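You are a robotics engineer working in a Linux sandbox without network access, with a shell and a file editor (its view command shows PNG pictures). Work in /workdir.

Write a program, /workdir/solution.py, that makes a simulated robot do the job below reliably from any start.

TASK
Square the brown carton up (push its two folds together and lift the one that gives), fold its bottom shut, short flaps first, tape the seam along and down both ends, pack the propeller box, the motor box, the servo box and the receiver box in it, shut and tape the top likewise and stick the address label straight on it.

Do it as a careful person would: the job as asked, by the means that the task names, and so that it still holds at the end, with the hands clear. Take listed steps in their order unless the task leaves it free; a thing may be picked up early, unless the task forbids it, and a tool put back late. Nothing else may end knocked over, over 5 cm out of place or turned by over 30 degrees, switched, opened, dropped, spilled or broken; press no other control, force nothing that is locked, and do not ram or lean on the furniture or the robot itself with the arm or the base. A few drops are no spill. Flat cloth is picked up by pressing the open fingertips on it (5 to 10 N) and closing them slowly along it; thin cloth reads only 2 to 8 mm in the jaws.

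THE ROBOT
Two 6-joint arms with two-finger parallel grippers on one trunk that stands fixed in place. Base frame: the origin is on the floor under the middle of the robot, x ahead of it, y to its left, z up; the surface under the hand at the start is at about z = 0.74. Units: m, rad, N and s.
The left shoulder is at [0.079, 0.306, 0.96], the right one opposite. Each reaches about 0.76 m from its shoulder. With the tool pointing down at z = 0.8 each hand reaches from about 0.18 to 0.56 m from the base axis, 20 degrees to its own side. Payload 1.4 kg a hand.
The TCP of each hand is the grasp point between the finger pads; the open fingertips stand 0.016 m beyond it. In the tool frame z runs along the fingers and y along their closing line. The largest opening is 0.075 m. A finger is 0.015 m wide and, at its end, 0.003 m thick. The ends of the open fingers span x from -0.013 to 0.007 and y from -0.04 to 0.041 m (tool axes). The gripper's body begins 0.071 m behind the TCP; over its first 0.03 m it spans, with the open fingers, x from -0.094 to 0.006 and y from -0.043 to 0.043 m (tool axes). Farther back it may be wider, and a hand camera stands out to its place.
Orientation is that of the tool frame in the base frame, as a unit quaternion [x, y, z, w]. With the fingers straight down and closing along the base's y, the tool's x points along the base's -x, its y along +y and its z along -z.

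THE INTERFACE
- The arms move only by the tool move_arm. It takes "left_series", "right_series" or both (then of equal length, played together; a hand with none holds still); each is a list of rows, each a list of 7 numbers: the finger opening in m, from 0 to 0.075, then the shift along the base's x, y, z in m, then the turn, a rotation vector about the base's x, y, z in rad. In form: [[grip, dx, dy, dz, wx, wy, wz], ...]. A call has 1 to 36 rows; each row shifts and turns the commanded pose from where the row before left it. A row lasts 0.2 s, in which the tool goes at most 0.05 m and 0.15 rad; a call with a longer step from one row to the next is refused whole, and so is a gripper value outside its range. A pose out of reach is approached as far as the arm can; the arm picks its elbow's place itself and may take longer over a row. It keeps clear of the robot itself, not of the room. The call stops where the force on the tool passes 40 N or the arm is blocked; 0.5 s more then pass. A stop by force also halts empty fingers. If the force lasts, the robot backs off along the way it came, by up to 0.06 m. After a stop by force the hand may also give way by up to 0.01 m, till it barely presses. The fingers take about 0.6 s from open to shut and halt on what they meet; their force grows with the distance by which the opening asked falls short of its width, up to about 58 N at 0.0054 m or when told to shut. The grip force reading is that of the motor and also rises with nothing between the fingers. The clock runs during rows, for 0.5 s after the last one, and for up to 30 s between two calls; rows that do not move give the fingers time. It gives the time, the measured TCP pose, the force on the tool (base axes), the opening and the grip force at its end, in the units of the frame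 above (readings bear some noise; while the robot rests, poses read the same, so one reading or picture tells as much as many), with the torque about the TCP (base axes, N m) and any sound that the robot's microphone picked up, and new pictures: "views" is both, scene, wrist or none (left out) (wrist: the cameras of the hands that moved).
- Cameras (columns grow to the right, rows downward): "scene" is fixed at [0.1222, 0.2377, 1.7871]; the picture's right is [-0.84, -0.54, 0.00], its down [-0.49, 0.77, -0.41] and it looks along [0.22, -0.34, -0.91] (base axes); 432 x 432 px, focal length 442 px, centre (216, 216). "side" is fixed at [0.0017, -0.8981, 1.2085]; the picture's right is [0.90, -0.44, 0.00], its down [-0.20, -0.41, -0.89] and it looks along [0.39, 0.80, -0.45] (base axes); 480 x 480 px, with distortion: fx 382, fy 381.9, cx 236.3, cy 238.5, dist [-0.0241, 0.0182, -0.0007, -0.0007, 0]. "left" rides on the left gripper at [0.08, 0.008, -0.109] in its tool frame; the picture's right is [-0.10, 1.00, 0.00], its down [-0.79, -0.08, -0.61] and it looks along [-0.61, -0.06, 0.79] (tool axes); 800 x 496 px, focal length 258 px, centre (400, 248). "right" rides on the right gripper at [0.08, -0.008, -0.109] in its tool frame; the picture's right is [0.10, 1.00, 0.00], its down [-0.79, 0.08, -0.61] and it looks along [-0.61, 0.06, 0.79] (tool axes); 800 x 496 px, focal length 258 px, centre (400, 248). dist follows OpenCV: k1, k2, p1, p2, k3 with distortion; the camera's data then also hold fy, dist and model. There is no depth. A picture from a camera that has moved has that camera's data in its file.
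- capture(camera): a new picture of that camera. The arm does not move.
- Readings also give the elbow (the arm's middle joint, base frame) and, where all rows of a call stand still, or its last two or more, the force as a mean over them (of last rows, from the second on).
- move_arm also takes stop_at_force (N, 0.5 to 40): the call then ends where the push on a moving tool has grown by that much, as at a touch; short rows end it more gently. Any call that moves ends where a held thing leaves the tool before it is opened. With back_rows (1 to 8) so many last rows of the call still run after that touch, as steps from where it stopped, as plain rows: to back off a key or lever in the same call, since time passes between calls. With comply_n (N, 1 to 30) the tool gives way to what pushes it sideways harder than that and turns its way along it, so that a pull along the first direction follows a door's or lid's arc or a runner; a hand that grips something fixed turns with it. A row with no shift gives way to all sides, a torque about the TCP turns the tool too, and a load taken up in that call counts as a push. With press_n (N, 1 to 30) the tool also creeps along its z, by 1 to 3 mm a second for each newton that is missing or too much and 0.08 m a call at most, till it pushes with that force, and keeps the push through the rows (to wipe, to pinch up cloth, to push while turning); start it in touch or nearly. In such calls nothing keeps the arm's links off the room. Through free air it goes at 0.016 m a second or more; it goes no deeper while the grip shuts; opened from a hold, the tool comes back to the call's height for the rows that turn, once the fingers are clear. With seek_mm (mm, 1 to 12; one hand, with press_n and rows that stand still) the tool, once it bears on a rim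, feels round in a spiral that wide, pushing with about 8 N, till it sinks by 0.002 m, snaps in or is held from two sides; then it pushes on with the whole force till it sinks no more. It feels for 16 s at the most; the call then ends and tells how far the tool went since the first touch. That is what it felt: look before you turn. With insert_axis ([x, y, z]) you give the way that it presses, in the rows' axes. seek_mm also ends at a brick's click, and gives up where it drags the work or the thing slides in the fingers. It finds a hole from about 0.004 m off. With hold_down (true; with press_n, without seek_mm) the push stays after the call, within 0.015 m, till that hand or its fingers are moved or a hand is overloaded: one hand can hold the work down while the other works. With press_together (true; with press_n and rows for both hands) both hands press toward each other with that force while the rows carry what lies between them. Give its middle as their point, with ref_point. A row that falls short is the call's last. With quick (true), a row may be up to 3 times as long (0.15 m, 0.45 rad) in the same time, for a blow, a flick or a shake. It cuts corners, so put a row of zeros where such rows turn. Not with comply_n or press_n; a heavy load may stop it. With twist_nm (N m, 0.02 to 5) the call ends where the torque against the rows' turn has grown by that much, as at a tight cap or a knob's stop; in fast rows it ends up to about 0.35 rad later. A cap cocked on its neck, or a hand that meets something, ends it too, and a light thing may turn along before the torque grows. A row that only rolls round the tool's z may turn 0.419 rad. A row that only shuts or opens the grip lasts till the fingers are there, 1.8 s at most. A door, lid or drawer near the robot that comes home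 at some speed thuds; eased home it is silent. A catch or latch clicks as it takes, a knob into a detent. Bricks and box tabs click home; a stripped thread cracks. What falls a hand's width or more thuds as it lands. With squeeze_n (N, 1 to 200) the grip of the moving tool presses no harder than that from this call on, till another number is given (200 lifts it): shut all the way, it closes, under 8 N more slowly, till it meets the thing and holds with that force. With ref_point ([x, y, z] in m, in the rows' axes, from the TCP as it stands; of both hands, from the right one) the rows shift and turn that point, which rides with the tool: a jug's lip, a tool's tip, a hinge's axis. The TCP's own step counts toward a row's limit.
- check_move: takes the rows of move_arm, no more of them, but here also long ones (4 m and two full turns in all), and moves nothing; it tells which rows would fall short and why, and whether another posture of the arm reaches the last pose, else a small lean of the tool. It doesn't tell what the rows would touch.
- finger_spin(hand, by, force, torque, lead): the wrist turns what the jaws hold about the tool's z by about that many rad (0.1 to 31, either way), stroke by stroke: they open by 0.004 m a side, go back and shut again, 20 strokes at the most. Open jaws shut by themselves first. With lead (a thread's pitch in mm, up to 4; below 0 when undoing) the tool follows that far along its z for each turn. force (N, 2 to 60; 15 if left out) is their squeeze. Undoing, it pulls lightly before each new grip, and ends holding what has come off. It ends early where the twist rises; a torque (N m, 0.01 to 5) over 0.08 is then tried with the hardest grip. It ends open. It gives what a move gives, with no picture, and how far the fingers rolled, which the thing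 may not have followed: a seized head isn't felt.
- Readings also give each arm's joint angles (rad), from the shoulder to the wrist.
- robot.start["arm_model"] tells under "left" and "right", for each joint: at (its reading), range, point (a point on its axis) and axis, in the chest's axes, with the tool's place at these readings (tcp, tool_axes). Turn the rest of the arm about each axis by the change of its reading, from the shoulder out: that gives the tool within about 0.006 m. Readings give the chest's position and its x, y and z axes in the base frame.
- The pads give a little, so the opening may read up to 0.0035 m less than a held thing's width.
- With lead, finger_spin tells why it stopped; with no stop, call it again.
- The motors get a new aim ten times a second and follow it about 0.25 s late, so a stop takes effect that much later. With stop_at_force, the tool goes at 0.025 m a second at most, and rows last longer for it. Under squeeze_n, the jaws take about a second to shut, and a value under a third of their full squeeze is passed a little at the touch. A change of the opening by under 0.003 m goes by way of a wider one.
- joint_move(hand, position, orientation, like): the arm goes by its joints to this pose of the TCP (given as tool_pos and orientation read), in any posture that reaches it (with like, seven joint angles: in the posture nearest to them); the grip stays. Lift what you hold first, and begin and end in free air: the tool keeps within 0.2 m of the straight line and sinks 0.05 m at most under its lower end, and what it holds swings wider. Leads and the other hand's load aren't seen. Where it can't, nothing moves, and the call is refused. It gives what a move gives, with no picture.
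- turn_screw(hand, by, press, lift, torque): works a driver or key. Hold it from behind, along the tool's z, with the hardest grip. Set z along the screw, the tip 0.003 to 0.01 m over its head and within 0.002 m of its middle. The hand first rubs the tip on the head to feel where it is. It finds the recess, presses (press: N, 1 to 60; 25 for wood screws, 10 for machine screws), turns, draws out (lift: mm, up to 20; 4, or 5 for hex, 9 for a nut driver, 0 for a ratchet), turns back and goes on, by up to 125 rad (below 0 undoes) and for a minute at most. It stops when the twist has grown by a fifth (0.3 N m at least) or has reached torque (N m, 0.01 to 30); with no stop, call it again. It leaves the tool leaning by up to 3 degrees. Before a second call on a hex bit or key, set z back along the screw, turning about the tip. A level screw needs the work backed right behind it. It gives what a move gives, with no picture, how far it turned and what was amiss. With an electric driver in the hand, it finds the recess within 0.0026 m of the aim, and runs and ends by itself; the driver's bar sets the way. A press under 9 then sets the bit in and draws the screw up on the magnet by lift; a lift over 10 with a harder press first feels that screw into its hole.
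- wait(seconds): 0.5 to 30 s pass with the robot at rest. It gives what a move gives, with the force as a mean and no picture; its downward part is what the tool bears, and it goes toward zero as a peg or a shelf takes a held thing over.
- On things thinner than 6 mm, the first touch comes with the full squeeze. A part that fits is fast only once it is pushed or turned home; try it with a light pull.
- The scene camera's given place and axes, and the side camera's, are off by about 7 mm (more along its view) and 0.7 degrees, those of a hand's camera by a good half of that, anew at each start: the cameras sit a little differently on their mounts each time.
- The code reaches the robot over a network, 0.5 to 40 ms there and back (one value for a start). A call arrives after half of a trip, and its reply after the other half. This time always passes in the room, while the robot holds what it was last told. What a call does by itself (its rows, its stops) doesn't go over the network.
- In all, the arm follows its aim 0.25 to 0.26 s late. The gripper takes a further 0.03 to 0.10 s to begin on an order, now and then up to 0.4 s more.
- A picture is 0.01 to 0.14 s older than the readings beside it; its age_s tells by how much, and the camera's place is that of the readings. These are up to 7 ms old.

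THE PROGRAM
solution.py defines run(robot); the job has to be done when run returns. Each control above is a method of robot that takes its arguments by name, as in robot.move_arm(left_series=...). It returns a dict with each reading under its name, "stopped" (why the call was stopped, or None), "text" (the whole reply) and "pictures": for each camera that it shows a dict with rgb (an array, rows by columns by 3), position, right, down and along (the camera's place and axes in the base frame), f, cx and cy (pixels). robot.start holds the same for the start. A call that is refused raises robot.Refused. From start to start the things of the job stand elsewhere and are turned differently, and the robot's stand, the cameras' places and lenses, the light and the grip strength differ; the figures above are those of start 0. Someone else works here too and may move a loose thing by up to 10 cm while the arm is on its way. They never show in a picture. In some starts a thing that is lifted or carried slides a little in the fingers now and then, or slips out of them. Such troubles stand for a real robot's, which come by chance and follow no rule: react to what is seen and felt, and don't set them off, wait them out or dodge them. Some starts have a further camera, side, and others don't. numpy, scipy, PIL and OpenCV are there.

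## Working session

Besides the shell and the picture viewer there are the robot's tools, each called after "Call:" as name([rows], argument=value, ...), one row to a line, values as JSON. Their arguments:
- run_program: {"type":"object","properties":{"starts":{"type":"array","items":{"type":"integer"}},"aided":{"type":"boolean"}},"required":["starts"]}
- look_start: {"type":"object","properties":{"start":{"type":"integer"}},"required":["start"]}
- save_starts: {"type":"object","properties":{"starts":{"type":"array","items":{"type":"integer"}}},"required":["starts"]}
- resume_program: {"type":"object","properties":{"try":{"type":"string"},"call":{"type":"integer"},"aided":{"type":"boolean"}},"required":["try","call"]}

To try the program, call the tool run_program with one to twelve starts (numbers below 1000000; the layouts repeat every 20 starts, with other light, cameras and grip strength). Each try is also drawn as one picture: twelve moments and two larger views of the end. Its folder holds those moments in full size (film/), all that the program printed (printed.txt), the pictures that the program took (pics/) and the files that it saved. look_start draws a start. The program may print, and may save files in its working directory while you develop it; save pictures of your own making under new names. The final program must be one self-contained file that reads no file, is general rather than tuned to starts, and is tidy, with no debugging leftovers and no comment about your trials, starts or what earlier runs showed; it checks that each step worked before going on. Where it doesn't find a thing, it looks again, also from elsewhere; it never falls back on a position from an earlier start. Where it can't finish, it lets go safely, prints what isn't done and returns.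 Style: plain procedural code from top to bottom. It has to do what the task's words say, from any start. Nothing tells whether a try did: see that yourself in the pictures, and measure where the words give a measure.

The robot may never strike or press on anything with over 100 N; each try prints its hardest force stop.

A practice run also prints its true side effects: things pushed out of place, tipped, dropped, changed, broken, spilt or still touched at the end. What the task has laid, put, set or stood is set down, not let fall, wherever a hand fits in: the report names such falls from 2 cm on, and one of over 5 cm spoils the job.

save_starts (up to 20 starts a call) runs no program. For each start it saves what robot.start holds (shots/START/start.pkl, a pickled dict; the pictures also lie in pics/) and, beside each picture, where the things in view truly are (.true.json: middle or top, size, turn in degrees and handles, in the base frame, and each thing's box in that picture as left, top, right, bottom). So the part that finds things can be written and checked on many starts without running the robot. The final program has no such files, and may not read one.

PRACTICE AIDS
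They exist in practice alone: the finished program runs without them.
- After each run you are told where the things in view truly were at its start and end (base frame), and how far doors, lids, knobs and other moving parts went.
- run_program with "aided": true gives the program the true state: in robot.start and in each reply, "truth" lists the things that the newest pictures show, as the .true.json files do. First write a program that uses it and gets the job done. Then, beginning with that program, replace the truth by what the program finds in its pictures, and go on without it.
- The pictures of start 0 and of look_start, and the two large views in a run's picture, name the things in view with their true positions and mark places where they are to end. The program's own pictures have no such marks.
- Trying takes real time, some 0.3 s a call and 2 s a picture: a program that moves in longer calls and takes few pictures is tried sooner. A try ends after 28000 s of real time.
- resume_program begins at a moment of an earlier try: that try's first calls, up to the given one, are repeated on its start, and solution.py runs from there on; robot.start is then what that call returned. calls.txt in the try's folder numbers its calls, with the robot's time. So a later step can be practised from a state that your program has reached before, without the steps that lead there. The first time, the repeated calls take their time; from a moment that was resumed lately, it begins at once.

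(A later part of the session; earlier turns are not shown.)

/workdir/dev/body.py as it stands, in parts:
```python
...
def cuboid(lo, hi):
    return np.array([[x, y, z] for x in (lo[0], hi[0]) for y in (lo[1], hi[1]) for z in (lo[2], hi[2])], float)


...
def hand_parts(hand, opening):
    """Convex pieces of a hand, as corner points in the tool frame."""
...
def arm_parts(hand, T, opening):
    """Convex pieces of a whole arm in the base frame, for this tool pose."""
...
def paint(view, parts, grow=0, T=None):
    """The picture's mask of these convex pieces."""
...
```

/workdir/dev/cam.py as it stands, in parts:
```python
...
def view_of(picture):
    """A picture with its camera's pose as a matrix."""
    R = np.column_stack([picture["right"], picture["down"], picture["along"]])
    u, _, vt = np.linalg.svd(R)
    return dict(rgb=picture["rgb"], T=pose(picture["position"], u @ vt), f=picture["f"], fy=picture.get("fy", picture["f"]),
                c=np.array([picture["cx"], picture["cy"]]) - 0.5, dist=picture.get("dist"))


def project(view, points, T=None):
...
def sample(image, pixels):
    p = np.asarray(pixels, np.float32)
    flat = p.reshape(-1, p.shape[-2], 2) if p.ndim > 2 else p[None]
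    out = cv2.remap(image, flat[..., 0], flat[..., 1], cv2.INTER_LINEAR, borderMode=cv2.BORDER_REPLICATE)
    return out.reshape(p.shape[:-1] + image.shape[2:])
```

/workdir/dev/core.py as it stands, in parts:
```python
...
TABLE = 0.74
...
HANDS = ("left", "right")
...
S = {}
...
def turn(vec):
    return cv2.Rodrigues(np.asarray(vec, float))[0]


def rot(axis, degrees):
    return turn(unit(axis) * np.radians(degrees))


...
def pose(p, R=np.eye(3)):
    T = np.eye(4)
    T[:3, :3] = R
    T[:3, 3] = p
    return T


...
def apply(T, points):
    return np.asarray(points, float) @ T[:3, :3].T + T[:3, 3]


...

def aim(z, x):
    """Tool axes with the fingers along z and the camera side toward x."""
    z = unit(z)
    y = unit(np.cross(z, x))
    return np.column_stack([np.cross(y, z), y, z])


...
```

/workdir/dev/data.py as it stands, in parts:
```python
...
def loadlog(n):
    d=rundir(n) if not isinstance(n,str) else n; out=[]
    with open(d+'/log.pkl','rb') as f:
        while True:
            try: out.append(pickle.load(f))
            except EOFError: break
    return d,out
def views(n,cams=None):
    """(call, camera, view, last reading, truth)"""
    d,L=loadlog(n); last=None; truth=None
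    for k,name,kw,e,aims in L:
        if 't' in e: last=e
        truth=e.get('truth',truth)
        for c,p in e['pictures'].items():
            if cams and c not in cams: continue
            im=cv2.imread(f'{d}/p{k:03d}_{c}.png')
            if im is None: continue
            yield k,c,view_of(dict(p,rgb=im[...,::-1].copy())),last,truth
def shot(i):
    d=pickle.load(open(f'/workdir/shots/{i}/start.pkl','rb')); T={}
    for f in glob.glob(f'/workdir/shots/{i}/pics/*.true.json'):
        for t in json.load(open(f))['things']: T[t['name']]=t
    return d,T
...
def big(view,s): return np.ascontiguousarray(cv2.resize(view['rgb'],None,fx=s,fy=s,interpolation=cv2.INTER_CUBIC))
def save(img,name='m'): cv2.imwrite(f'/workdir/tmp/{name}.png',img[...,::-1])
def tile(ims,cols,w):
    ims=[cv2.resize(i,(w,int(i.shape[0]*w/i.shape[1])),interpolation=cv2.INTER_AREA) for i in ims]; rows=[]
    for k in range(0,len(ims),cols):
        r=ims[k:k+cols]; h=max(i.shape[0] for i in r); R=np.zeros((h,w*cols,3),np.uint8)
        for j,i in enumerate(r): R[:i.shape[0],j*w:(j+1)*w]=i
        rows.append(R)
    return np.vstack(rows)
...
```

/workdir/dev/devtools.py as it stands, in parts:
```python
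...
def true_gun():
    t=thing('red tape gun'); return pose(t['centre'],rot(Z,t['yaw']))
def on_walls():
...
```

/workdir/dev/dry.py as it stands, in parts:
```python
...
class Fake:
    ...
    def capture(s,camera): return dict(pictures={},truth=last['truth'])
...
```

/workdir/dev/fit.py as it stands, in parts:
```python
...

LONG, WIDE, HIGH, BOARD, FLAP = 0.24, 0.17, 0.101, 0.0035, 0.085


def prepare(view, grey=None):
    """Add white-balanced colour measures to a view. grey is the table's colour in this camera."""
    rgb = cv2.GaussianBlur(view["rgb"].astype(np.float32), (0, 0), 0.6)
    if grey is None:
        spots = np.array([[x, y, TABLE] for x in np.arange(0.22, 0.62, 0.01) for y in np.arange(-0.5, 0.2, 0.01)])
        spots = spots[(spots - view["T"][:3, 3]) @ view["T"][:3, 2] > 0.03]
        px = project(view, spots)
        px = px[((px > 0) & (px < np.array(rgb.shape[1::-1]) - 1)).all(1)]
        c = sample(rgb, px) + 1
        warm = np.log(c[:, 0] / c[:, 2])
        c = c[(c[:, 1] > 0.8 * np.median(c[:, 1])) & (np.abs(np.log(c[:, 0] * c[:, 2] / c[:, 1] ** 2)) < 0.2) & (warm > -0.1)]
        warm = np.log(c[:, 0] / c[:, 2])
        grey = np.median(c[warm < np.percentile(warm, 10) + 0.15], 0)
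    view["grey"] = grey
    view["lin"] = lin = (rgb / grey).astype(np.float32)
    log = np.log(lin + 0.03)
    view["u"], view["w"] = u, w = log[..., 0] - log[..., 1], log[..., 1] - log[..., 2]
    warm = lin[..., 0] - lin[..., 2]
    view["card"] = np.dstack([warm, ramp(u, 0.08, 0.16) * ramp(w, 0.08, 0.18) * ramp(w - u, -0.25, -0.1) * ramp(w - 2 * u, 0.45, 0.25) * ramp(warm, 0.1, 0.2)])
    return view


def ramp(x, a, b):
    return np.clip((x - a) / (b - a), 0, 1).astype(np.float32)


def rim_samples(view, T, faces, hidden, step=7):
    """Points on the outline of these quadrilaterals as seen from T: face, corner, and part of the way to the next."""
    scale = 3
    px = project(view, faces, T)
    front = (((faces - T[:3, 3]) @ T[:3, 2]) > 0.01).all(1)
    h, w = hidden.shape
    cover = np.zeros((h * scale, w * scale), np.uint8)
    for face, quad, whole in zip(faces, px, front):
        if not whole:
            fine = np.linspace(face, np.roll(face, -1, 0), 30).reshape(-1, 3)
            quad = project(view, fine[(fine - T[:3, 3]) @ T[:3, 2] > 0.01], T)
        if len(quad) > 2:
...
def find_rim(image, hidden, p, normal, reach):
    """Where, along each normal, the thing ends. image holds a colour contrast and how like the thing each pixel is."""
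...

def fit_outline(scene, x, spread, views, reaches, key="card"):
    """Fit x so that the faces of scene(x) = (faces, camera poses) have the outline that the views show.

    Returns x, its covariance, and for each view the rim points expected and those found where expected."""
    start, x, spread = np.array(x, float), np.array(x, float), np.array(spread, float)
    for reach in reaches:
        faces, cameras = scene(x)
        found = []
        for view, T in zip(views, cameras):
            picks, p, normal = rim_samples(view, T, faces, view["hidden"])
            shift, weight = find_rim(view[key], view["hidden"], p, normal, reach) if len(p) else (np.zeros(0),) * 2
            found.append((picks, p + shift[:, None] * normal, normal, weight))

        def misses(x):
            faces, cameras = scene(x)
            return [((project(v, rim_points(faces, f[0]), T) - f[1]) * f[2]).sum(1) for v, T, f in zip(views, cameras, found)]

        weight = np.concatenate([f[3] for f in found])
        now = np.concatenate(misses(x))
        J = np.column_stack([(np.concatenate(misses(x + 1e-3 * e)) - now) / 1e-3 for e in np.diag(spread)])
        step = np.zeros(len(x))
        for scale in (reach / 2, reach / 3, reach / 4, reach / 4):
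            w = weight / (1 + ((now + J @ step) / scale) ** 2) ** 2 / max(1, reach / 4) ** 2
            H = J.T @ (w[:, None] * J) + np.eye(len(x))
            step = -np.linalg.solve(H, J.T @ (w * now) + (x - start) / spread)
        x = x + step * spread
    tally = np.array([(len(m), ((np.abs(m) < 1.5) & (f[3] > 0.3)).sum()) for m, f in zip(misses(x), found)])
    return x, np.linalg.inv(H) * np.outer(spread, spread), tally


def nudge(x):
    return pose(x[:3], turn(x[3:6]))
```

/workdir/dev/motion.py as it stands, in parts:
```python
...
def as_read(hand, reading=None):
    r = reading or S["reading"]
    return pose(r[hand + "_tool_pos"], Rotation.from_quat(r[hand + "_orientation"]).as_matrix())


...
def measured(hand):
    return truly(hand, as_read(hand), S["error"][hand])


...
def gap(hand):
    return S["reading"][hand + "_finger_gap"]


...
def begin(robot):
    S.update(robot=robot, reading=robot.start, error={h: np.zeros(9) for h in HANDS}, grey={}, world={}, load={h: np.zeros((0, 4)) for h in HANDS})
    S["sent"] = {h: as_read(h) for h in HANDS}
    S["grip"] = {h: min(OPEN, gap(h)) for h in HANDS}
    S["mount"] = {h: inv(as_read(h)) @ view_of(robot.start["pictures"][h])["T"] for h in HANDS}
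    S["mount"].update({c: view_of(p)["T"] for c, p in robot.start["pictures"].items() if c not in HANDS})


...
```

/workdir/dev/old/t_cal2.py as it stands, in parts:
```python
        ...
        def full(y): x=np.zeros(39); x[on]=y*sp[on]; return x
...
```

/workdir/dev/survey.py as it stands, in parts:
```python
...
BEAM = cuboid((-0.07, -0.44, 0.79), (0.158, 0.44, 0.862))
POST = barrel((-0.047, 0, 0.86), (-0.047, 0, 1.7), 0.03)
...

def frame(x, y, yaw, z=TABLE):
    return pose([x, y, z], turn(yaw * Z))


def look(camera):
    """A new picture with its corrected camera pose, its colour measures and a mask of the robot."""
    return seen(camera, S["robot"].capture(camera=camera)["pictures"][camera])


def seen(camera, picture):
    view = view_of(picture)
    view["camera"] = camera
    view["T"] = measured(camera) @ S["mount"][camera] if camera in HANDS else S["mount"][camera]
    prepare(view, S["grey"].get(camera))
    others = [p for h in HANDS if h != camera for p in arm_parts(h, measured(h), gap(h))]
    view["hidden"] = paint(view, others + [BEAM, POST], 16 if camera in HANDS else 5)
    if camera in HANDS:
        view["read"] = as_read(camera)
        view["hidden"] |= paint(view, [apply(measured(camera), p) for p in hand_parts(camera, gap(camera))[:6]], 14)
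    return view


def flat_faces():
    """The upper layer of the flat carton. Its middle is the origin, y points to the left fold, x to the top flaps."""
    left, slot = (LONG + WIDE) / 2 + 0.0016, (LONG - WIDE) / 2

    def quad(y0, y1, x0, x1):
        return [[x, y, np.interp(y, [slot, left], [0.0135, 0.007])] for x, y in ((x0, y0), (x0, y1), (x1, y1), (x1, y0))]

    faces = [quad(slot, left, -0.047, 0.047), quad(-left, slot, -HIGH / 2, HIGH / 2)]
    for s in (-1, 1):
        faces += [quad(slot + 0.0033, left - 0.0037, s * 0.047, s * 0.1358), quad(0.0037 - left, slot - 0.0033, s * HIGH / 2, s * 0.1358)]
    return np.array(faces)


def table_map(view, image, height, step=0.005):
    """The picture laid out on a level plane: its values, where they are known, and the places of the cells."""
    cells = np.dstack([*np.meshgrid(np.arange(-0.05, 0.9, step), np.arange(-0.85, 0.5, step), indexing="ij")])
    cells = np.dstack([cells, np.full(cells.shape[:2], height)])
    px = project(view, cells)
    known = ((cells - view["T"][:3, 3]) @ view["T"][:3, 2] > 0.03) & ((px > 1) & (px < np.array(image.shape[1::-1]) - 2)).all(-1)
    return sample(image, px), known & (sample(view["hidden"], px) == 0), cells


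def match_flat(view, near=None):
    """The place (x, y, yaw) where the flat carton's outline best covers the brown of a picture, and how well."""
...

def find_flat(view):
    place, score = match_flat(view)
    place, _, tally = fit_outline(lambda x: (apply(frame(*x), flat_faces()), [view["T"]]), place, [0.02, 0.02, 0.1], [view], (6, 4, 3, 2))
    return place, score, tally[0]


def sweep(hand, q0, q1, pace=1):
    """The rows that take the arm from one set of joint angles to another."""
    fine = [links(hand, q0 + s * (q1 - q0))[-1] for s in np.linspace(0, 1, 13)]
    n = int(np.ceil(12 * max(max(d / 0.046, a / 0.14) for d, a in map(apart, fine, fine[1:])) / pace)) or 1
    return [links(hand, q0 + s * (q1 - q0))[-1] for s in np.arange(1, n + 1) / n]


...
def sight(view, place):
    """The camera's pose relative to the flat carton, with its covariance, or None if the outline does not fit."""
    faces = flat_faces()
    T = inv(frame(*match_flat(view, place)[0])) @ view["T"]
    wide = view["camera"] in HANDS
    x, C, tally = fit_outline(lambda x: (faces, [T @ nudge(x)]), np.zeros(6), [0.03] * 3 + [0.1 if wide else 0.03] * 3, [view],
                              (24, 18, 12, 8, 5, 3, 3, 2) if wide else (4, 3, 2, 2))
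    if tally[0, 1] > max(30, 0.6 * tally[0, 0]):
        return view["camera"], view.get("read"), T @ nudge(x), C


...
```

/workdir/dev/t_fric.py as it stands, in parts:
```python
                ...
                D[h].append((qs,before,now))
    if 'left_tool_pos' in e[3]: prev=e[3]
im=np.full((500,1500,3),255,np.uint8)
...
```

View /workdir/tmp/m.png

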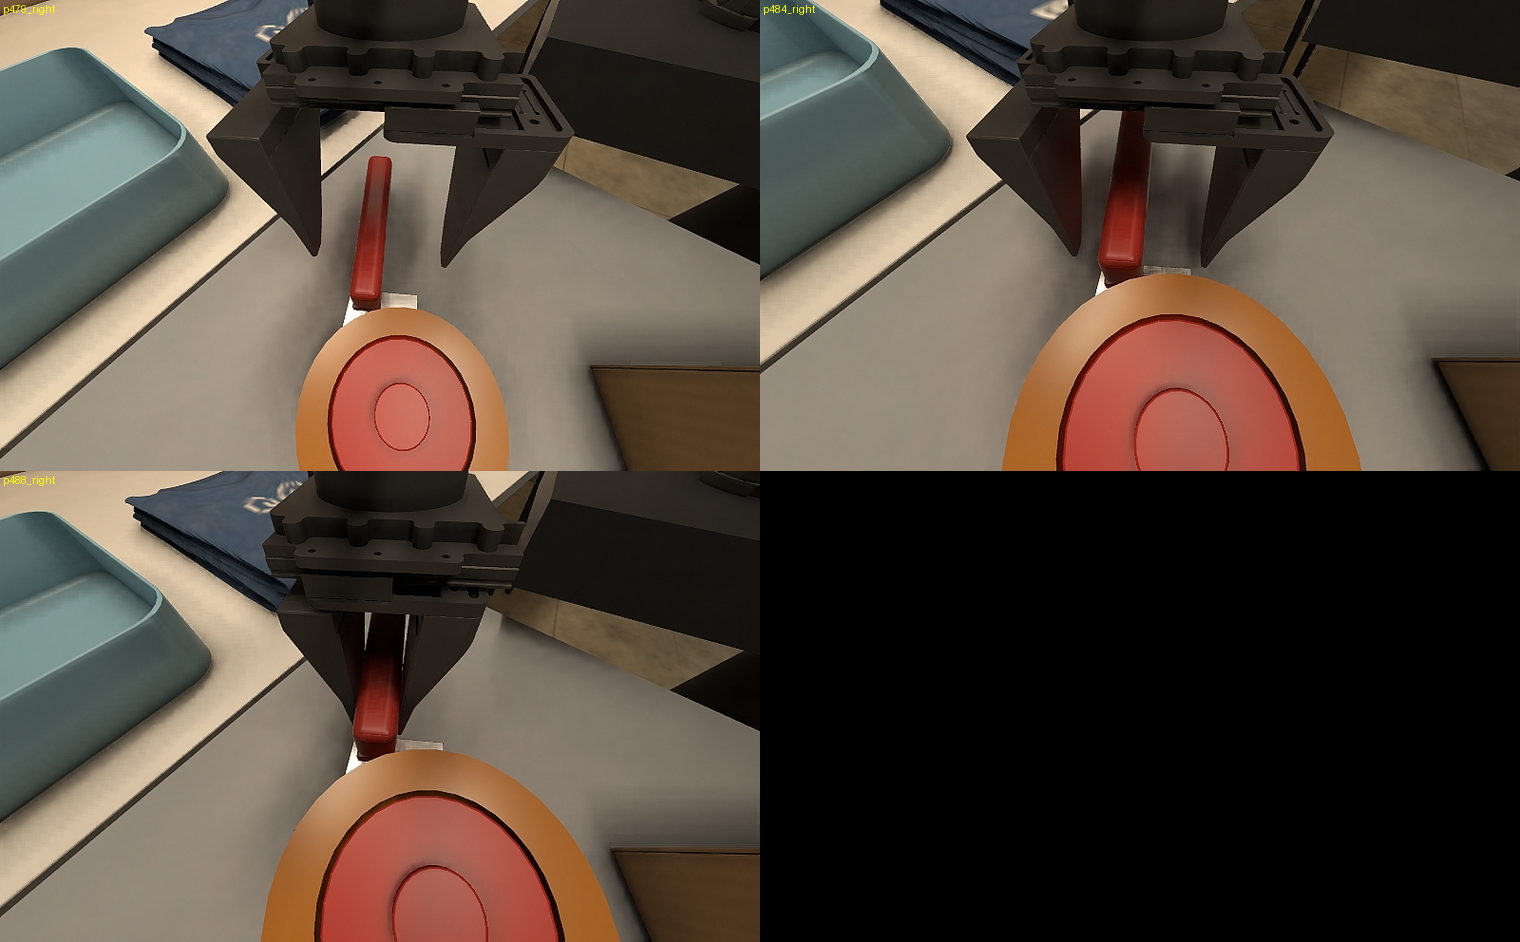

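```bash
cd /workdir; cp -r dev dev_old; cd dev; python3 - <<'E'
s=open('fit.py').read()
a=s.index('LONG, WIDE'); b=s.index('def rim_samples')
s=s[:a]+'''LONG, WIDE, HIGH, BOARD, FLAP = 0.24, 0.17, 0.101, 0.0035, 0.085
# Each colour's hue and its leeway in degrees, its least saturation, and the mix of red, green and blue that sets it off.
COLOURS = {"red": (6, 22, 0.35, (1, -1, 0)), "yellow": (80, 12, 0.6, (0, 1, -1)), "green": (140, 22, 0.2, (-1.5, 1.5, 0)),
           "blue": (238, 20, 0.2, (-1.5, 0, 1.5)), "orange": (58, 14, 0.52, (1, 0, -1))}


def ramp(x, a, b):
    return np.clip((x - a) / (b - a), 0, 1).astype(np.float32)


def table_grey(view):
    """The table's colour in this picture."""
    spots = np.array([[x, y, TABLE] for x in np.arange(0.22, 0.62, 0.01) for y in np.arange(-0.5, 0.2, 0.01)])
    px = project(view, spots[(spots - view["T"][:3, 3]) @ view["T"][:3, 2] > 0.03])
    c = sample(view["smooth"], px[((px > 0) & (px < np.array(view["rgb"].shape[1::-1]) - 1)).all(1)]) + 1
    c = c[(c[:, 1] > 0.8 * np.median(c[:, 1])) & (np.abs(np.log(c[:, 0] * c[:, 2] / c[:, 1] ** 2)) < 0.2) & (np.log(c[:, 0] / c[:, 2]) > -0.1)]
    warm = np.log(c[:, 0] / c[:, 2])
    return np.median(c[warm < np.percentile(warm, 10) + 0.15], 0)


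def tint(view, colour):
    """Two layers: how far each pixel differs from the table toward this colour, and how like the colour it is."""
    if colour not in view:
        lin = (view["smooth"] / view["grey"]).astype(np.float32)
        u, w = np.moveaxis(-np.diff(np.log(lin + 0.03)), -1, 0)
        strength, light = np.hypot(u, w), lin[..., 1]
        if colour == "brown":
            level = lin[..., 0] - lin[..., 2]
            like = ramp(u, 0.08, 0.16) * ramp(w, 0.08, 0.18) * ramp(w - u, -0.25, -0.1) * ramp(w - 2 * u, 0.45, 0.25) * ramp(level, 0.1, 0.2)
        elif colour == "white":
            level, like = light - 0.6, ramp(light, 1.05, 1.3) * ramp(strength, 0.2, 0.12)
        elif colour == "grey":
            level, like = light, ramp(light, 0.55, 0.7) * ramp(light, 1.4, 1.25) * ramp(strength, 0.11, 0.07)
        else:
            hue, leeway, least, mix = COLOURS[colour]
            level = lin @ np.float32(mix)
            like = ramp(np.abs((np.degrees(np.arctan2(w, u)) - hue + 180) % 360 - 180), 1.5 * leeway, leeway) * ramp(strength, 0.8 * least, 1.2 * least)
        view[colour] = np.dstack([level, like])
    return view[colour]


'''+s[b:]
s=s.replace('reaches, key="card"):','reaches, colour):').replace('find_rim(view[key],','find_rim(tint(view, colour),')
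s=s.replace('''def nudge(x):''','''def table_map(view, colour, cells):
    """How like this colour the picture is at these places, from -1 to 1, and 0 where it does not show them."""
    px = project(view, cells)
    known = ((cells - view["T"][:3, 3]) @ view["T"][:3, 2] > 0.03) & ((px > 1) & (px < np.array(view["rgb"].shape[1::-1]) - 2)).all(-1)
    return (2 * sample(tint(view, colour)[..., 1], px) - 1) * (known & (sample(view["hidden"], px) == 0))


def level_grid(height):
    x, y = np.meshgrid(np.arange(-0.05, 0.9, CELL), np.arange(-0.9, 0.6, CELL), indexing="ij")
    return np.dstack([x, y, np.full(x.shape, height)])


def match(views, colour, faces, near, span, yaws):
    """The place (x, y, yaw), within span of near, where the outline of these faces best covers the colour, and how well."""
    cells = level_grid(TABLE + faces[..., 2].max())
    votes = [table_map(view, colour, cells) for view in views]
    allowed = (np.linalg.norm(cells[..., :2] - near[:2], axis=-1) < span) & (cells[..., 0] > 0.12)
    size = np.linalg.norm(faces[..., :2], axis=-1).max()
    half, band = int(size / CELL) + 14, min(0.025, 0.4 * size) / CELL
    best = (-np.inf,)
    for yaw in yaws:
        points, score, shown = apply(frame(*near[:2], yaw), faces), 0, 0
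        for view, vote in zip(views, votes):
            eye, cover = view["T"][:3, 3], np.zeros((2 * half + 1,) * 2, np.uint8)
            shadow = eye + (points - eye) * (cells[0, 0, 2] - eye[2]) / (points[..., 2:] - eye[2])
            for quad in (shadow[..., 1::-1] - near[1::-1]) / CELL + half:
                cv2.fillConvexPoly(cover, cv2.convexHull((16 * quad).astype(np.int32)), 1, shift=4)
            inside, outside = (cv2.distanceTransform(m, cv2.DIST_L2, 3) for m in (cover, 1 - cover))
            kernel, ring = np.where(inside > band, 0.3, cover), (outside > 0) & (outside <= band)
            kernel = (kernel / kernel.sum() - ring / ring.sum()).astype(np.float32) / 2
            score = score + cv2.filter2D(vote, -1, kernel, borderType=cv2.BORDER_CONSTANT)
            shown = shown + cv2.filter2D(np.abs(vote), -1, np.abs(kernel), borderType=cv2.BORDER_CONSTANT)
        score = np.where(allowed, score / np.maximum(shown, 1) ** 0.5, -1)
        k = np.unravel_index(score.argmax(), score.shape)
        if score[k] > best[0]:
            best = (score[k], np.array([*cells[k][:2], yaw]))
    return best[::-1]


def fit_shape(views, colour, shape, x, spread):
    """Fit x so that the faces shape(x) have the outline that the views show, each camera being a little off.

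    Returns x and the share of the outline that is found there, which is low if little of it is in view."""
    n = len(x)
    slack = [[0.002] * 3 + [0.005] * 3 if view["camera"] in HANDS else [0.001] * 3 + [0.0005] * 3 for view in views]

    def scene(y):
        return shape(y[:n]), [view["T"] @ nudge(d) for view, d in zip(views, y[n:].reshape(-1, 6))]

    y, _, tally = fit_outline(scene, np.r_[x, np.zeros(6 * len(views))], np.r_[spread, np.ravel(slack)], views, (12, 8, 6, 4, 3, 2, 2), colour)
    return y[:n], tally[:, 1].sum() / (tally[:, 0].sum() + 2)


def nudge(x):''')
s=s.replace("LONG, WIDE, HIGH, BOARD, FLAP = 0.24, 0.17, 0.101, 0.0035, 0.085\n","LONG, WIDE, HIGH, BOARD, FLAP = 0.24, 0.17, 0.101, 0.0035, 0.085\nCELL = 0.005\n")
open('fit.py','w').write(s)
s=open('core.py').read()
s=s.replace('''def aim(z, x):''','''def frame(x, y, yaw, z=TABLE):
    return pose([x, y, z], turn(yaw * Z))


def place_of(T):
    return np.array([T[0, 3], T[1, 3], np.arctan2(-T[0, 1], T[1, 1])])


def aim(z, x):''')
open('core.py','w').write(s)
s=open('cam.py').read()
s=s.replace('''    return dict(rgb=picture["rgb"], T=pose(picture["position"], u @ vt), f=picture["f"], fy=picture.get("fy", picture["f"]),
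                c=np.array([picture["cx"], picture["cy"]]) - 0.5, dist=picture.get("dist"))''','''    return dict(rgb=picture["rgb"], smooth=cv2.GaussianBlur(picture["rgb"].astype(np.float32), (0, 0), 0.6), T=pose(picture["position"], u @ vt),
                f=picture["f"], fy=picture.get("fy", picture["f"]), c=np.array([picture["cx"], picture["cy"]]) - 0.5, dist=picture.get("dist"))''')
open('cam.py','w').write(s)
s=open('survey.py').read()
a=s.index('def frame('); b=s.index('def flat_faces')
s=s[:a]+'''def look(camera):
    """A new picture with its corrected camera pose and a mask of the robot."""
    return seen(camera, S["robot"].capture(camera=camera)["pictures"][camera])


def seen(camera, picture):
    view = view_of(picture)
    view["camera"] = camera
    view["T"] = measured(camera) @ S["mount"][camera] if camera in HANDS else S["mount"][camera]
    view["grey"] = S["grey"][camera] if camera in S["grey"] else table_grey(view)
    others = [p for h in HANDS if h != camera for p in arm_parts(h, measured(h), gap(h))]
    view["hidden"] = paint(view, others + [BEAM, POST], 16 if camera in HANDS else 5)
    if camera in HANDS:
        view["read"] = as_read(camera)
        view["hidden"] |= paint(view, [apply(measured(camera), p) for p in hand_parts(camera, gap(camera))[:6]], 14)
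    return view


'''+s[b:]
a=s.index('def table_map('); b=s.index('def sweep')
s=s[:a]+'''def find_flat(view):
    place = match([view], "brown", flat_faces(), np.array([0.4, -0.1, 0]), 0.4, np.radians(np.arange(-45, 46, 3)))[0]
    place, _, tally = fit_outline(lambda x: (apply(frame(*x), flat_faces()), [view["T"]]), place, [0.02, 0.02, 0.1], [view], (6, 4, 3, 2), "brown")
    return place, tally[0, 1] / (tally[0, 0] + 10)


'''+s[b:]
s=s.replace('frame(*match_flat(view, place)[0])','frame(*match([view], "brown", faces, place, 0.13, place[2] + np.radians(np.arange(-15, 16, 3)))[0])').replace('if wide else (4, 3, 2, 2))','if wide else (4, 3, 2, 2), "brown")')
open('survey.py','w').write(s)
E
cat > data2.py <<'E'
"""Replay logged pictures as views, with the calibration that the run had at its end (or at that call)."""
from data import *
from survey import *
def replay(run,cams=None,lo=0,hi=10**9,final=False):
    d,L=loadlog(run); last=None
    for k,name,kw,e,st in L:
        if 'left_tool_pos' in e: last=e
        if not lo<=k<=hi: continue
        for c,p in e['pictures'].items():
            if cams and c not in cams: continue
            im=cv2.imread(f'{d}/p{k:03d}_{c}.png')
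            if im is None: continue
            S.update(L[-1][4] if final else st); S['reading']=last
            v=seen(c,dict(p,rgb=im[...,::-1].copy())); v['k']=k; v['truth']={t['name']:t for t in e.get('truth',[])}
            yield v
def start_view(i,c='scene'):
    d,T=shot(i)
    class R: start=d
    begin(R); v=seen(c,d['pictures'][c]); v['truth']=T; return v
def outline(v,faces,s=2,crop=None,col=(0,255,0),img=None):
    img=big(v,s) if img is None else img
    picks,p,n=rim_samples(v,v['T'],faces,v['hidden'],3)
    for q in p: cv2.circle(img,tuple((((q+0.5)*s-0.5)*16).astype(int)),10,col,-1,cv2.LINE_AA,4)
    if crop and len(p):
        lo=np.maximum((p.min(0)-crop)*s,0).astype(int); hi=((p.max(0)+crop)*s).astype(int); img=img[lo[1]:hi[1],lo[0]:hi[0]]
    return img
E
cat > t_gunfit.py <<'E'
from data2 import *
def box_faces(lo,hi):
    return cuboid(lo,hi)[[[0,1,3,2],[4,5,7,6],[0,1,5,4],[2,3,7,6],[0,2,6,4],[1,3,7,5]]]
def gf(p):
    c=np.array([p[0],p[1],p[2]]); rim=[c+rot(Z,a)@(p[3]*X) for a in range(0,361,15)]
    return np.vstack([box_faces((p[4],p[6]-0.011,p[7]),(p[5],p[6]+0.011,p[8])),[[c,*rim[k:k+3]] for k in range(0,24,2)]])
p0=np.array([0.0325,0.0096,0.025,0.0365,-0.145,-0.02,-0.0175,-0.018,0.018])
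for run in ('/workdir/runs/007_start0','/workdir/runs/007_start1','/workdir/runs/007_start9','/workdir/runs/008_start2'):
    V=list(replay(run,('scene','left','right'),1,45,True)); t=[v['truth']['red tape gun'] for v in V if 'red tape gun' in v['truth']][0]; G=pose(t['centre'],rot(Z,t['yaw']))
    V=[v for v in V if len(rim_samples(v,v['T'],apply(G,gf(p0)),v['hidden'])[0])>30]
    p,q=fit_shape(V,'red',lambda p:apply(G,gf(p)),p0,[0.005]*9); print(len(V),p*1e3,q,t['yaw'])
ims=[outline(v,apply(G,gf(p)),4,12) for v in V[:8]]; save(tile(ims,4,400))
E
python3 t_gunfit.py
```

```text
Traceback (most recent call last):
  File "/workdir/dev/t_gunfit.py", line 9, in <module>
    V=list(replay(run,('scene','left','right'),1,45,True)); t=[v['truth']['red tape gun'] for v in V if 'red tape gun' in v['truth']][0]; G=pose(t['centre'],rot(Z,t['yaw']))
  File "/workdir/dev/data2.py", line 14, in replay
    v=seen(c,dict(p,rgb=im[...,::-1].copy())); v['k']=k; v['truth']={t['name']:t for t in e.get('truth',[])}
  File "/workdir/dev/survey.py", line 19, in seen
    others = [p for h in HANDS if h != camera for p in arm_parts(h, measured(h), gap(h))]
                                                                    ~~~~~~~~^^^
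  File "/workdir/dev/motion.py", line 24, in measured
    return truly(hand, as_read(hand), S["error"][hand])
                                      ~^^^^^^^^^
KeyError: 'error'
```

```bash
cd /workdir/dev; python3 - <<'E'
from data import *
for r in ('007_start0','007_start1','008_start2','006_start9'):
    d,L=loadlog('/workdir/runs/'+r); print(r,len(L),type(L[-1][4]), list(L[-1][4])[:10], sum(len(e[3]['pictures']) for e in L))
E
sed -i "s#for run in (.*):#for run in ('/workdir/runs/008_start2',):#" t_gunfit.py; python3 t_gunfit.py
```

```text
007_start0 30 <class 'dict'> ['offset', 'grey', 'sent', 'grip', 'mount', 'place'] 17
007_start1 34 <class 'dict'> ['offset', 'grey', 'sent', 'grip', 'mount', 'place'] 19
008_start2 61 <class 'dict'> ['error', 'grey', 'sent', 'grip', 'mount', 'place'] 33
006_start9 94 <class 'dict'> ['left', 'right'] 50
10 [  38.3175    8.1417   25.8244   35.7919 -149.1296  -21.0537  -17.2674  -11.4015   16.1533] 0.82259767687434 -3.0
```

View /workdir/tmp/m.png

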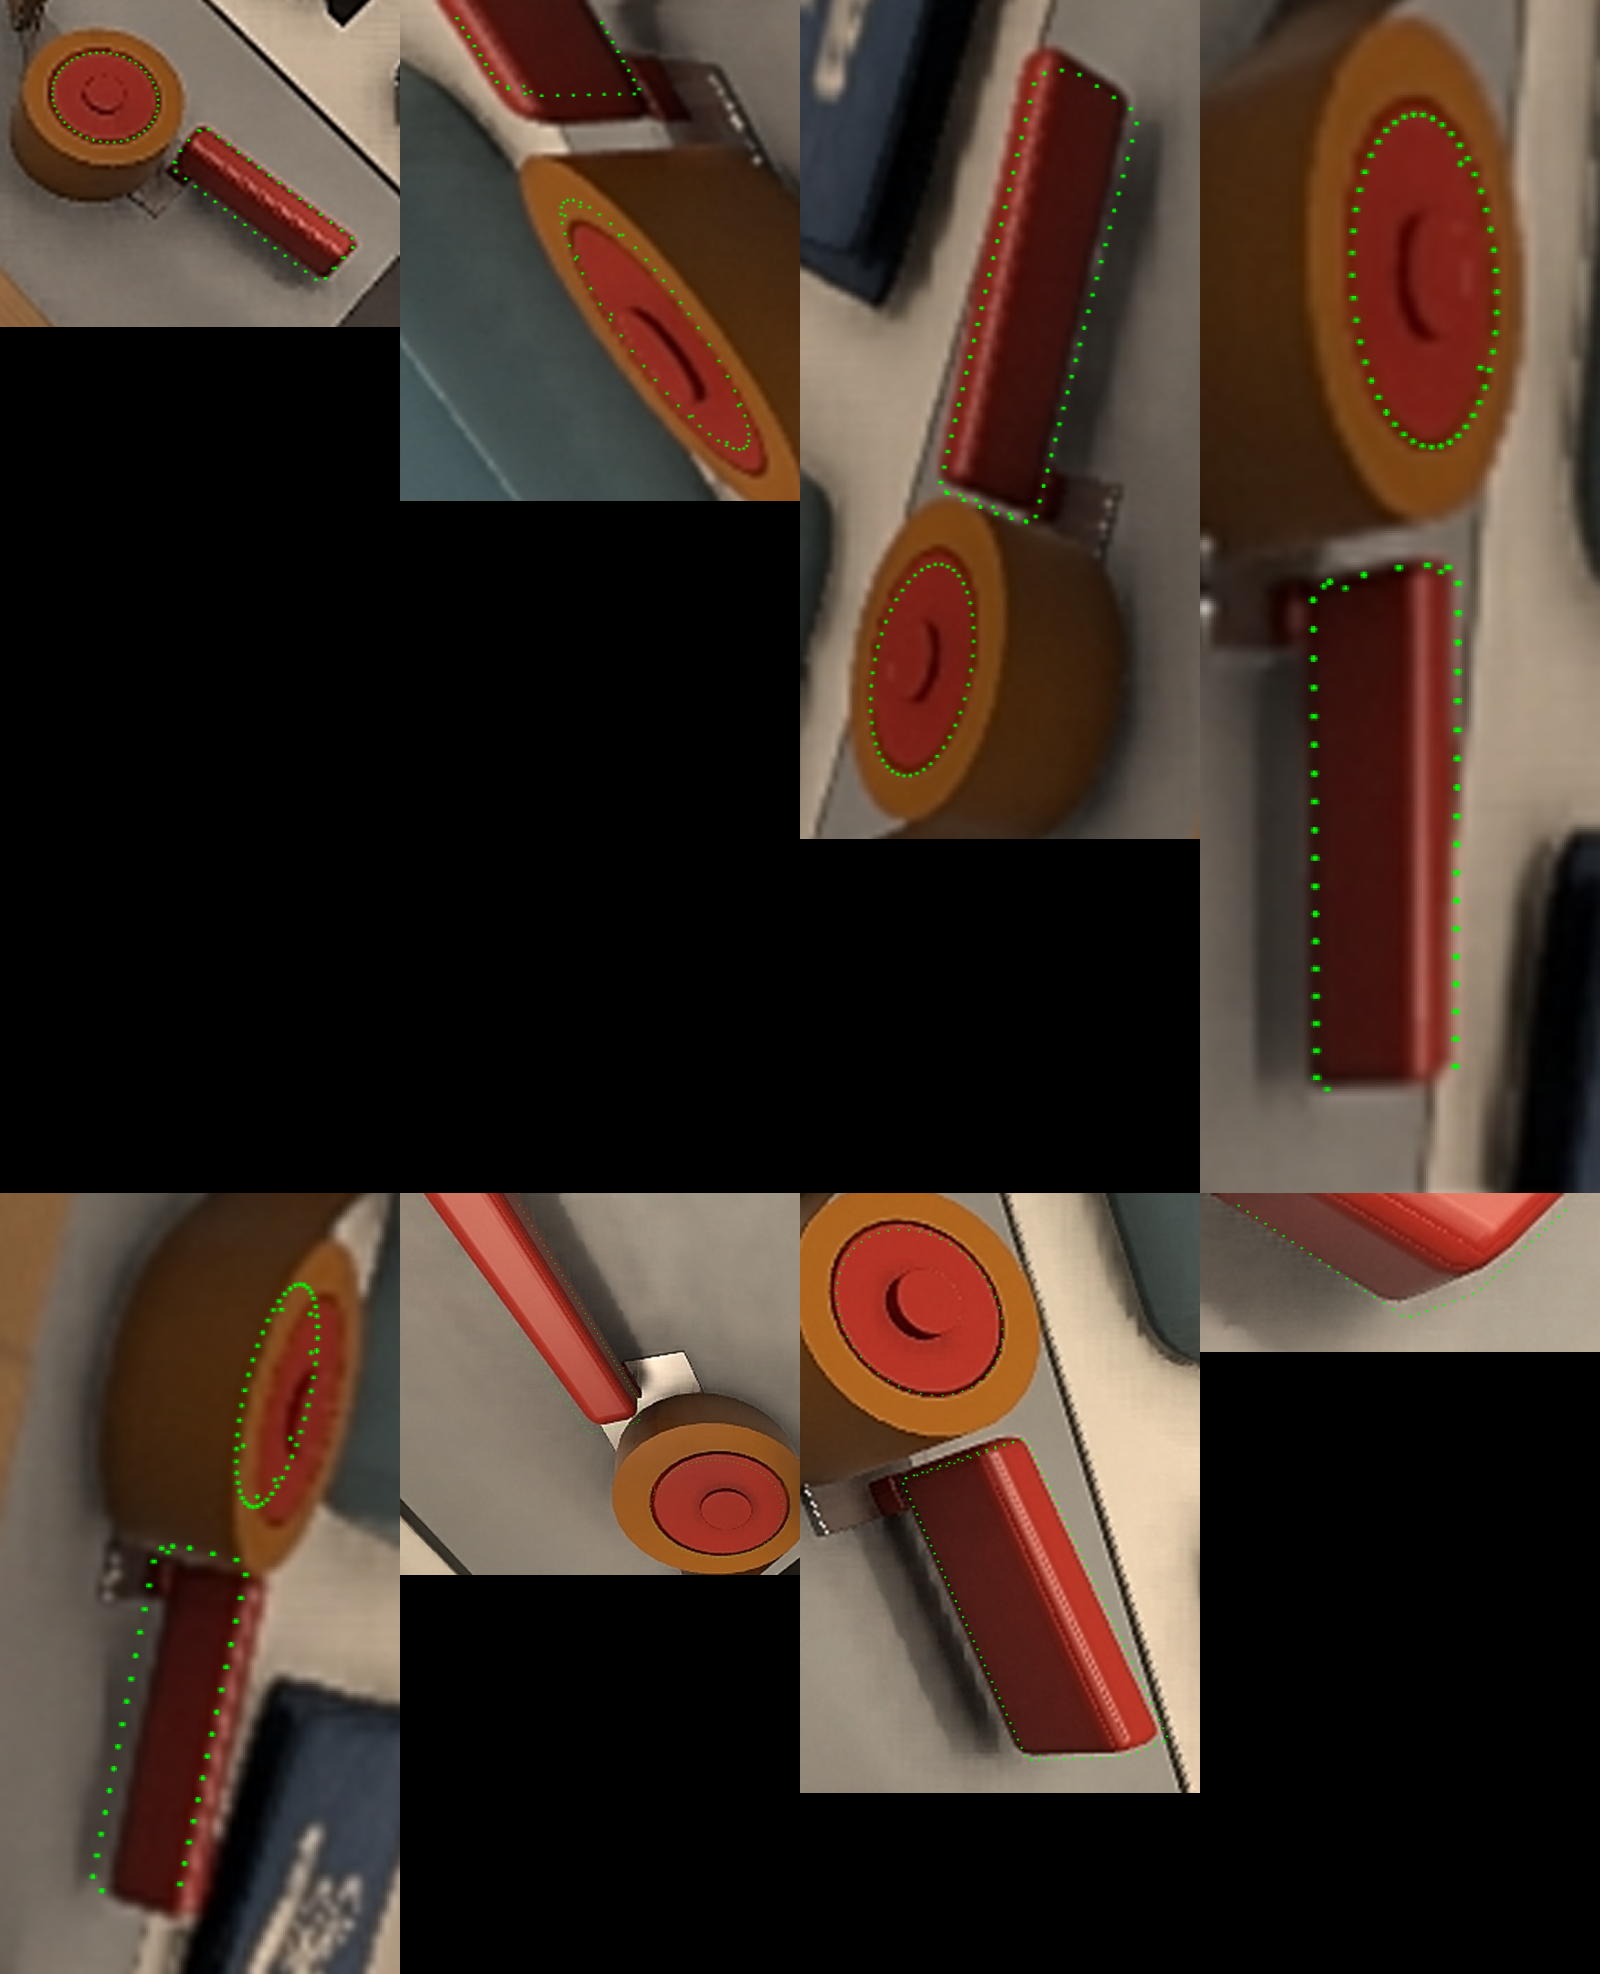

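```bash
cd /workdir/dev; cat t_gun3.py; python3 - <<'E'
from data2 import *
for r,lo,hi in ((8,1,45),(62,474,560),(48,150,185)):
    for v in replay(r,None,lo,hi):
        if 'red tape gun' in v['truth'] and v['camera']!='side': t=v['truth']['red tape gun']; print(r,v['k'],v['camera'],t['centre'],t['size'],t['yaw'],t['tilt'],{k:t[k] for k in t if 'hand' in k})
E
```

```text
import sys,pickle,glob
sys.path.insert(0,'/workdir/dev')
from tt import *
run,lo,hi=sys.argv[1],int(sys.argv[2]),int(sys.argv[3])
with open(glob.glob(f'/workdir/runs/{run}*')[0]+'/log.pkl','rb') as f:
    while True:
        try: n,name,kw,e,s=pickle.load(f)
        except EOFError: break
        if name!='capture': last=e
        g=[t for t in e.get('truth',[]) if 'gun' in t['name']]
        if g and lo<=n<=hi and name=='capture':
            G=truly('right',as_read('right',last),s['error']['right'])@inv(s.get('hold',WORK_HOLD)); t=g[0]
            print(n,'true-meas in gun',(apply(inv(G),t['centre'])*1e3).round(),'meas yaw %.0f tilt %.0f'%(np.degrees(np.arctan2(G[1,0],G[0,0])),np.degrees(np.arccos(G[2,2]))),t['yaw'],t['tilt'],last['right_finger_gap'],{k:v for k,v in t.items() if k not in('name','centre','yaw','tilt','size','box')})
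8 2 scene [0.34, -0.461, 0.769] [0.307, 0.125, 0.058] -3.0 0 {'handles': [[0.246, -0.474, 0.769]]}
8 4 left [0.34, -0.461, 0.769] [0.307, 0.125, 0.058] -3.0 0 {'handles': [[0.246, -0.474, 0.769]]}
8 6 left [0.34, -0.461, 0.769] [0.307, 0.125, 0.058] -3.0 0 {'handles': [[0.246, -0.474, 0.769]]}
8 8 left [0.34, -0.461, 0.769] [0.307, 0.125, 0.058] -3.0 0 {'handles': [[0.246, -0.474, 0.769]]}
8 10 left [0.34, -0.461, 0.769] [0.307, 0.125, 0.058] -3.0 0 {'handles': [[0.246, -0.474, 0.769]]}
8 12 left [0.34, -0.461, 0.769] [0.307, 0.125, 0.058] -3.0 0 {'handles': [[0.246, -0.474, 0.769]]}
8 14 left [0.34, -0.461, 0.769] [0.307, 0.125, 0.058] -3.0 0 {'handles': [[0.246, -0.474, 0.769]]}
8 16 left [0.34, -0.461, 0.769] [0.307, 0.125, 0.058] -3.0 0 {'handles': [[0.246, -0.474, 0.769]]}
8 18 left [0.34, -0.461, 0.769] [0.307, 0.125, 0.058] -3.0 0 {'handles': [[0.246, -0.474, 0.769]]}
8 21 right [0.34, -0.461, 0.769] [0.307, 0.125, 0.058] -3.0 0 {'handles': [[0.246, -0.474, 0.769]]}
8 29 right [0.34, -0.461, 0.769] [0.307, 0.125, 0.058] -3.0 0 {'handles': [[0.246, -0.474, 0.769]]}
8 31 right [0.34, -0.461, 0.769] [0.307, 0.125, 0.058] -3.0 0 {'handles': [[0.246, -0.474, 0.769]]}
8 41 left [0.34, -0.461, 0.769] [0.307, 0.125, 0.058] -3.0 0 {'handles': [[0.246, -0.474, 0.769]]}
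8 42 right [0.34, -0.461, 0.769] [0.307, 0.125, 0.058] -3.0 0 {'handles': [[0.246, -0.474, 0.769]]}
62 474 scene [0.387, -0.451, 0.769] [0.307, 0.125, 0.058] 21.0 0 {'handles': [[0.306, -0.501, 0.769]]}
62 479 right [0.387, -0.451, 0.769] [0.307, 0.125, 0.058] 21.0 0 {'handles': [[0.306, -0.501, 0.769]]}
62 484 right [0.387, -0.451, 0.769] [0.307, 0.125, 0.058] 21.0 0 {'handles': [[0.306, -0.501, 0.769]]}
62 486 right [0.387, -0.446, 0.769] [0.307, 0.125, 0.058] 20.0 0 {'handles': [[0.304, -0.494, 0.769]]}
62 488 right [0.375, -0.448, 0.81] [0.307, 0.125, 0.058] 19.0 4 {'handles': [[0.292, -0.495, 0.814]]}
62 516 right [0.393, -0.223, 1.004] [0.307, 0.125, 0.058] -62.0 91 {'handles': [[0.38, -0.194, 1.094]]}
62 548 scene [0.274, 0.015, 1.055] [0.307, 0.125, 0.058] -60.0 92 {'handles': [[0.252, 0.057, 1.138]]}
62 560 left [0.395, -0.445, 0.769] [0.307, 0.125, 0.058] 21.0 0 {'handles': [[0.314, -0.494, 0.769]]}
48 155 right [0.34, -0.461, 0.769] [0.307, 0.125, 0.058] -3.0 0 {'handles': [[0.246, -0.474, 0.769]]}
48 168 right [0.344, -0.461, 0.769] [0.307, 0.125, 0.058] 22.0 0 {'handles': [[0.264, -0.513, 0.769]]}
```

```bash
cd /workdir/dev; cat > t_gunfit.py <<'E'
from data2 import *
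def box_faces(lo,hi):
    return cuboid(lo,hi)[[[0,1,3,2],[4,5,7,6],[0,1,5,4],[2,3,7,6],[0,2,6,4],[1,3,7,5]]]
def gf(p):
    c=np.array([p[0],p[1],p[2]]); rim=[c+rot(Z,a)@(p[3]*X) for a in range(0,361,15)]
    return np.vstack([box_faces((-0.1535,-0.0178-p[5],-p[6]),(p[4],-0.0178+p[5],p[6])),[[c,*rim[k:k+3]] for k in range(0,24,2)]])
p0=np.array([0.0325,0.0096,0.025,0.0365,-0.028,0.0105,0.014]+[0]*6)
for run,lo,hi in ((8,1,45),(62,474,484),(48,155,155),(48,168,168)):
    V=list(replay(run,('scene','left','right'),lo,hi,run==8)); t=[v['truth']['red tape gun'] for v in V if 'red tape gun' in v['truth']][0]; G=pose(t['centre'],rot(Z,t['yaw']))
    V=[v for v in V if len(rim_samples(v,v['T'],apply(G,gf(p0)),v['hidden'])[0])>30]
    p=p0
    for k in range(2): p,q=fit_shape(V,'red',lambda p:apply(G@nudge(p[7:]),gf(p)),p,[0.004]*7+[0.01,0.01,0.003,0.001,0.001,0.03])
    print(len(V),(p*1e3).round(1),q,t['yaw'])
E
python3 t_gunfit.py
```

```text
10 [ 33.9  11.3  25.7  35.6 -25.2   7.1  16.2   4.1  -0.6   1.7   0.    0.3  -1.1] 0.8928571428571429 -3.0
2 [ 36.3   9.1  23.6  35.7 -26.2  10.2  10.5  -3.8  -3.8   2.6  -0.1   0.   14.2] 0.9161290322580645 21.0
1 [ 31.2   9.6  24.1  35.8 -26.4  10.5  10.    2.5  -6.1  -0.2  -0.2   0.1  24.4] 0.9885057471264368 -3.0
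1 [ 33.9   7.4  25.6  34.  -25.1  10.4  15.4  -5.7  -2.5   1.7   0.1   0.   15.7] 0.8429319371727748 22.0
```

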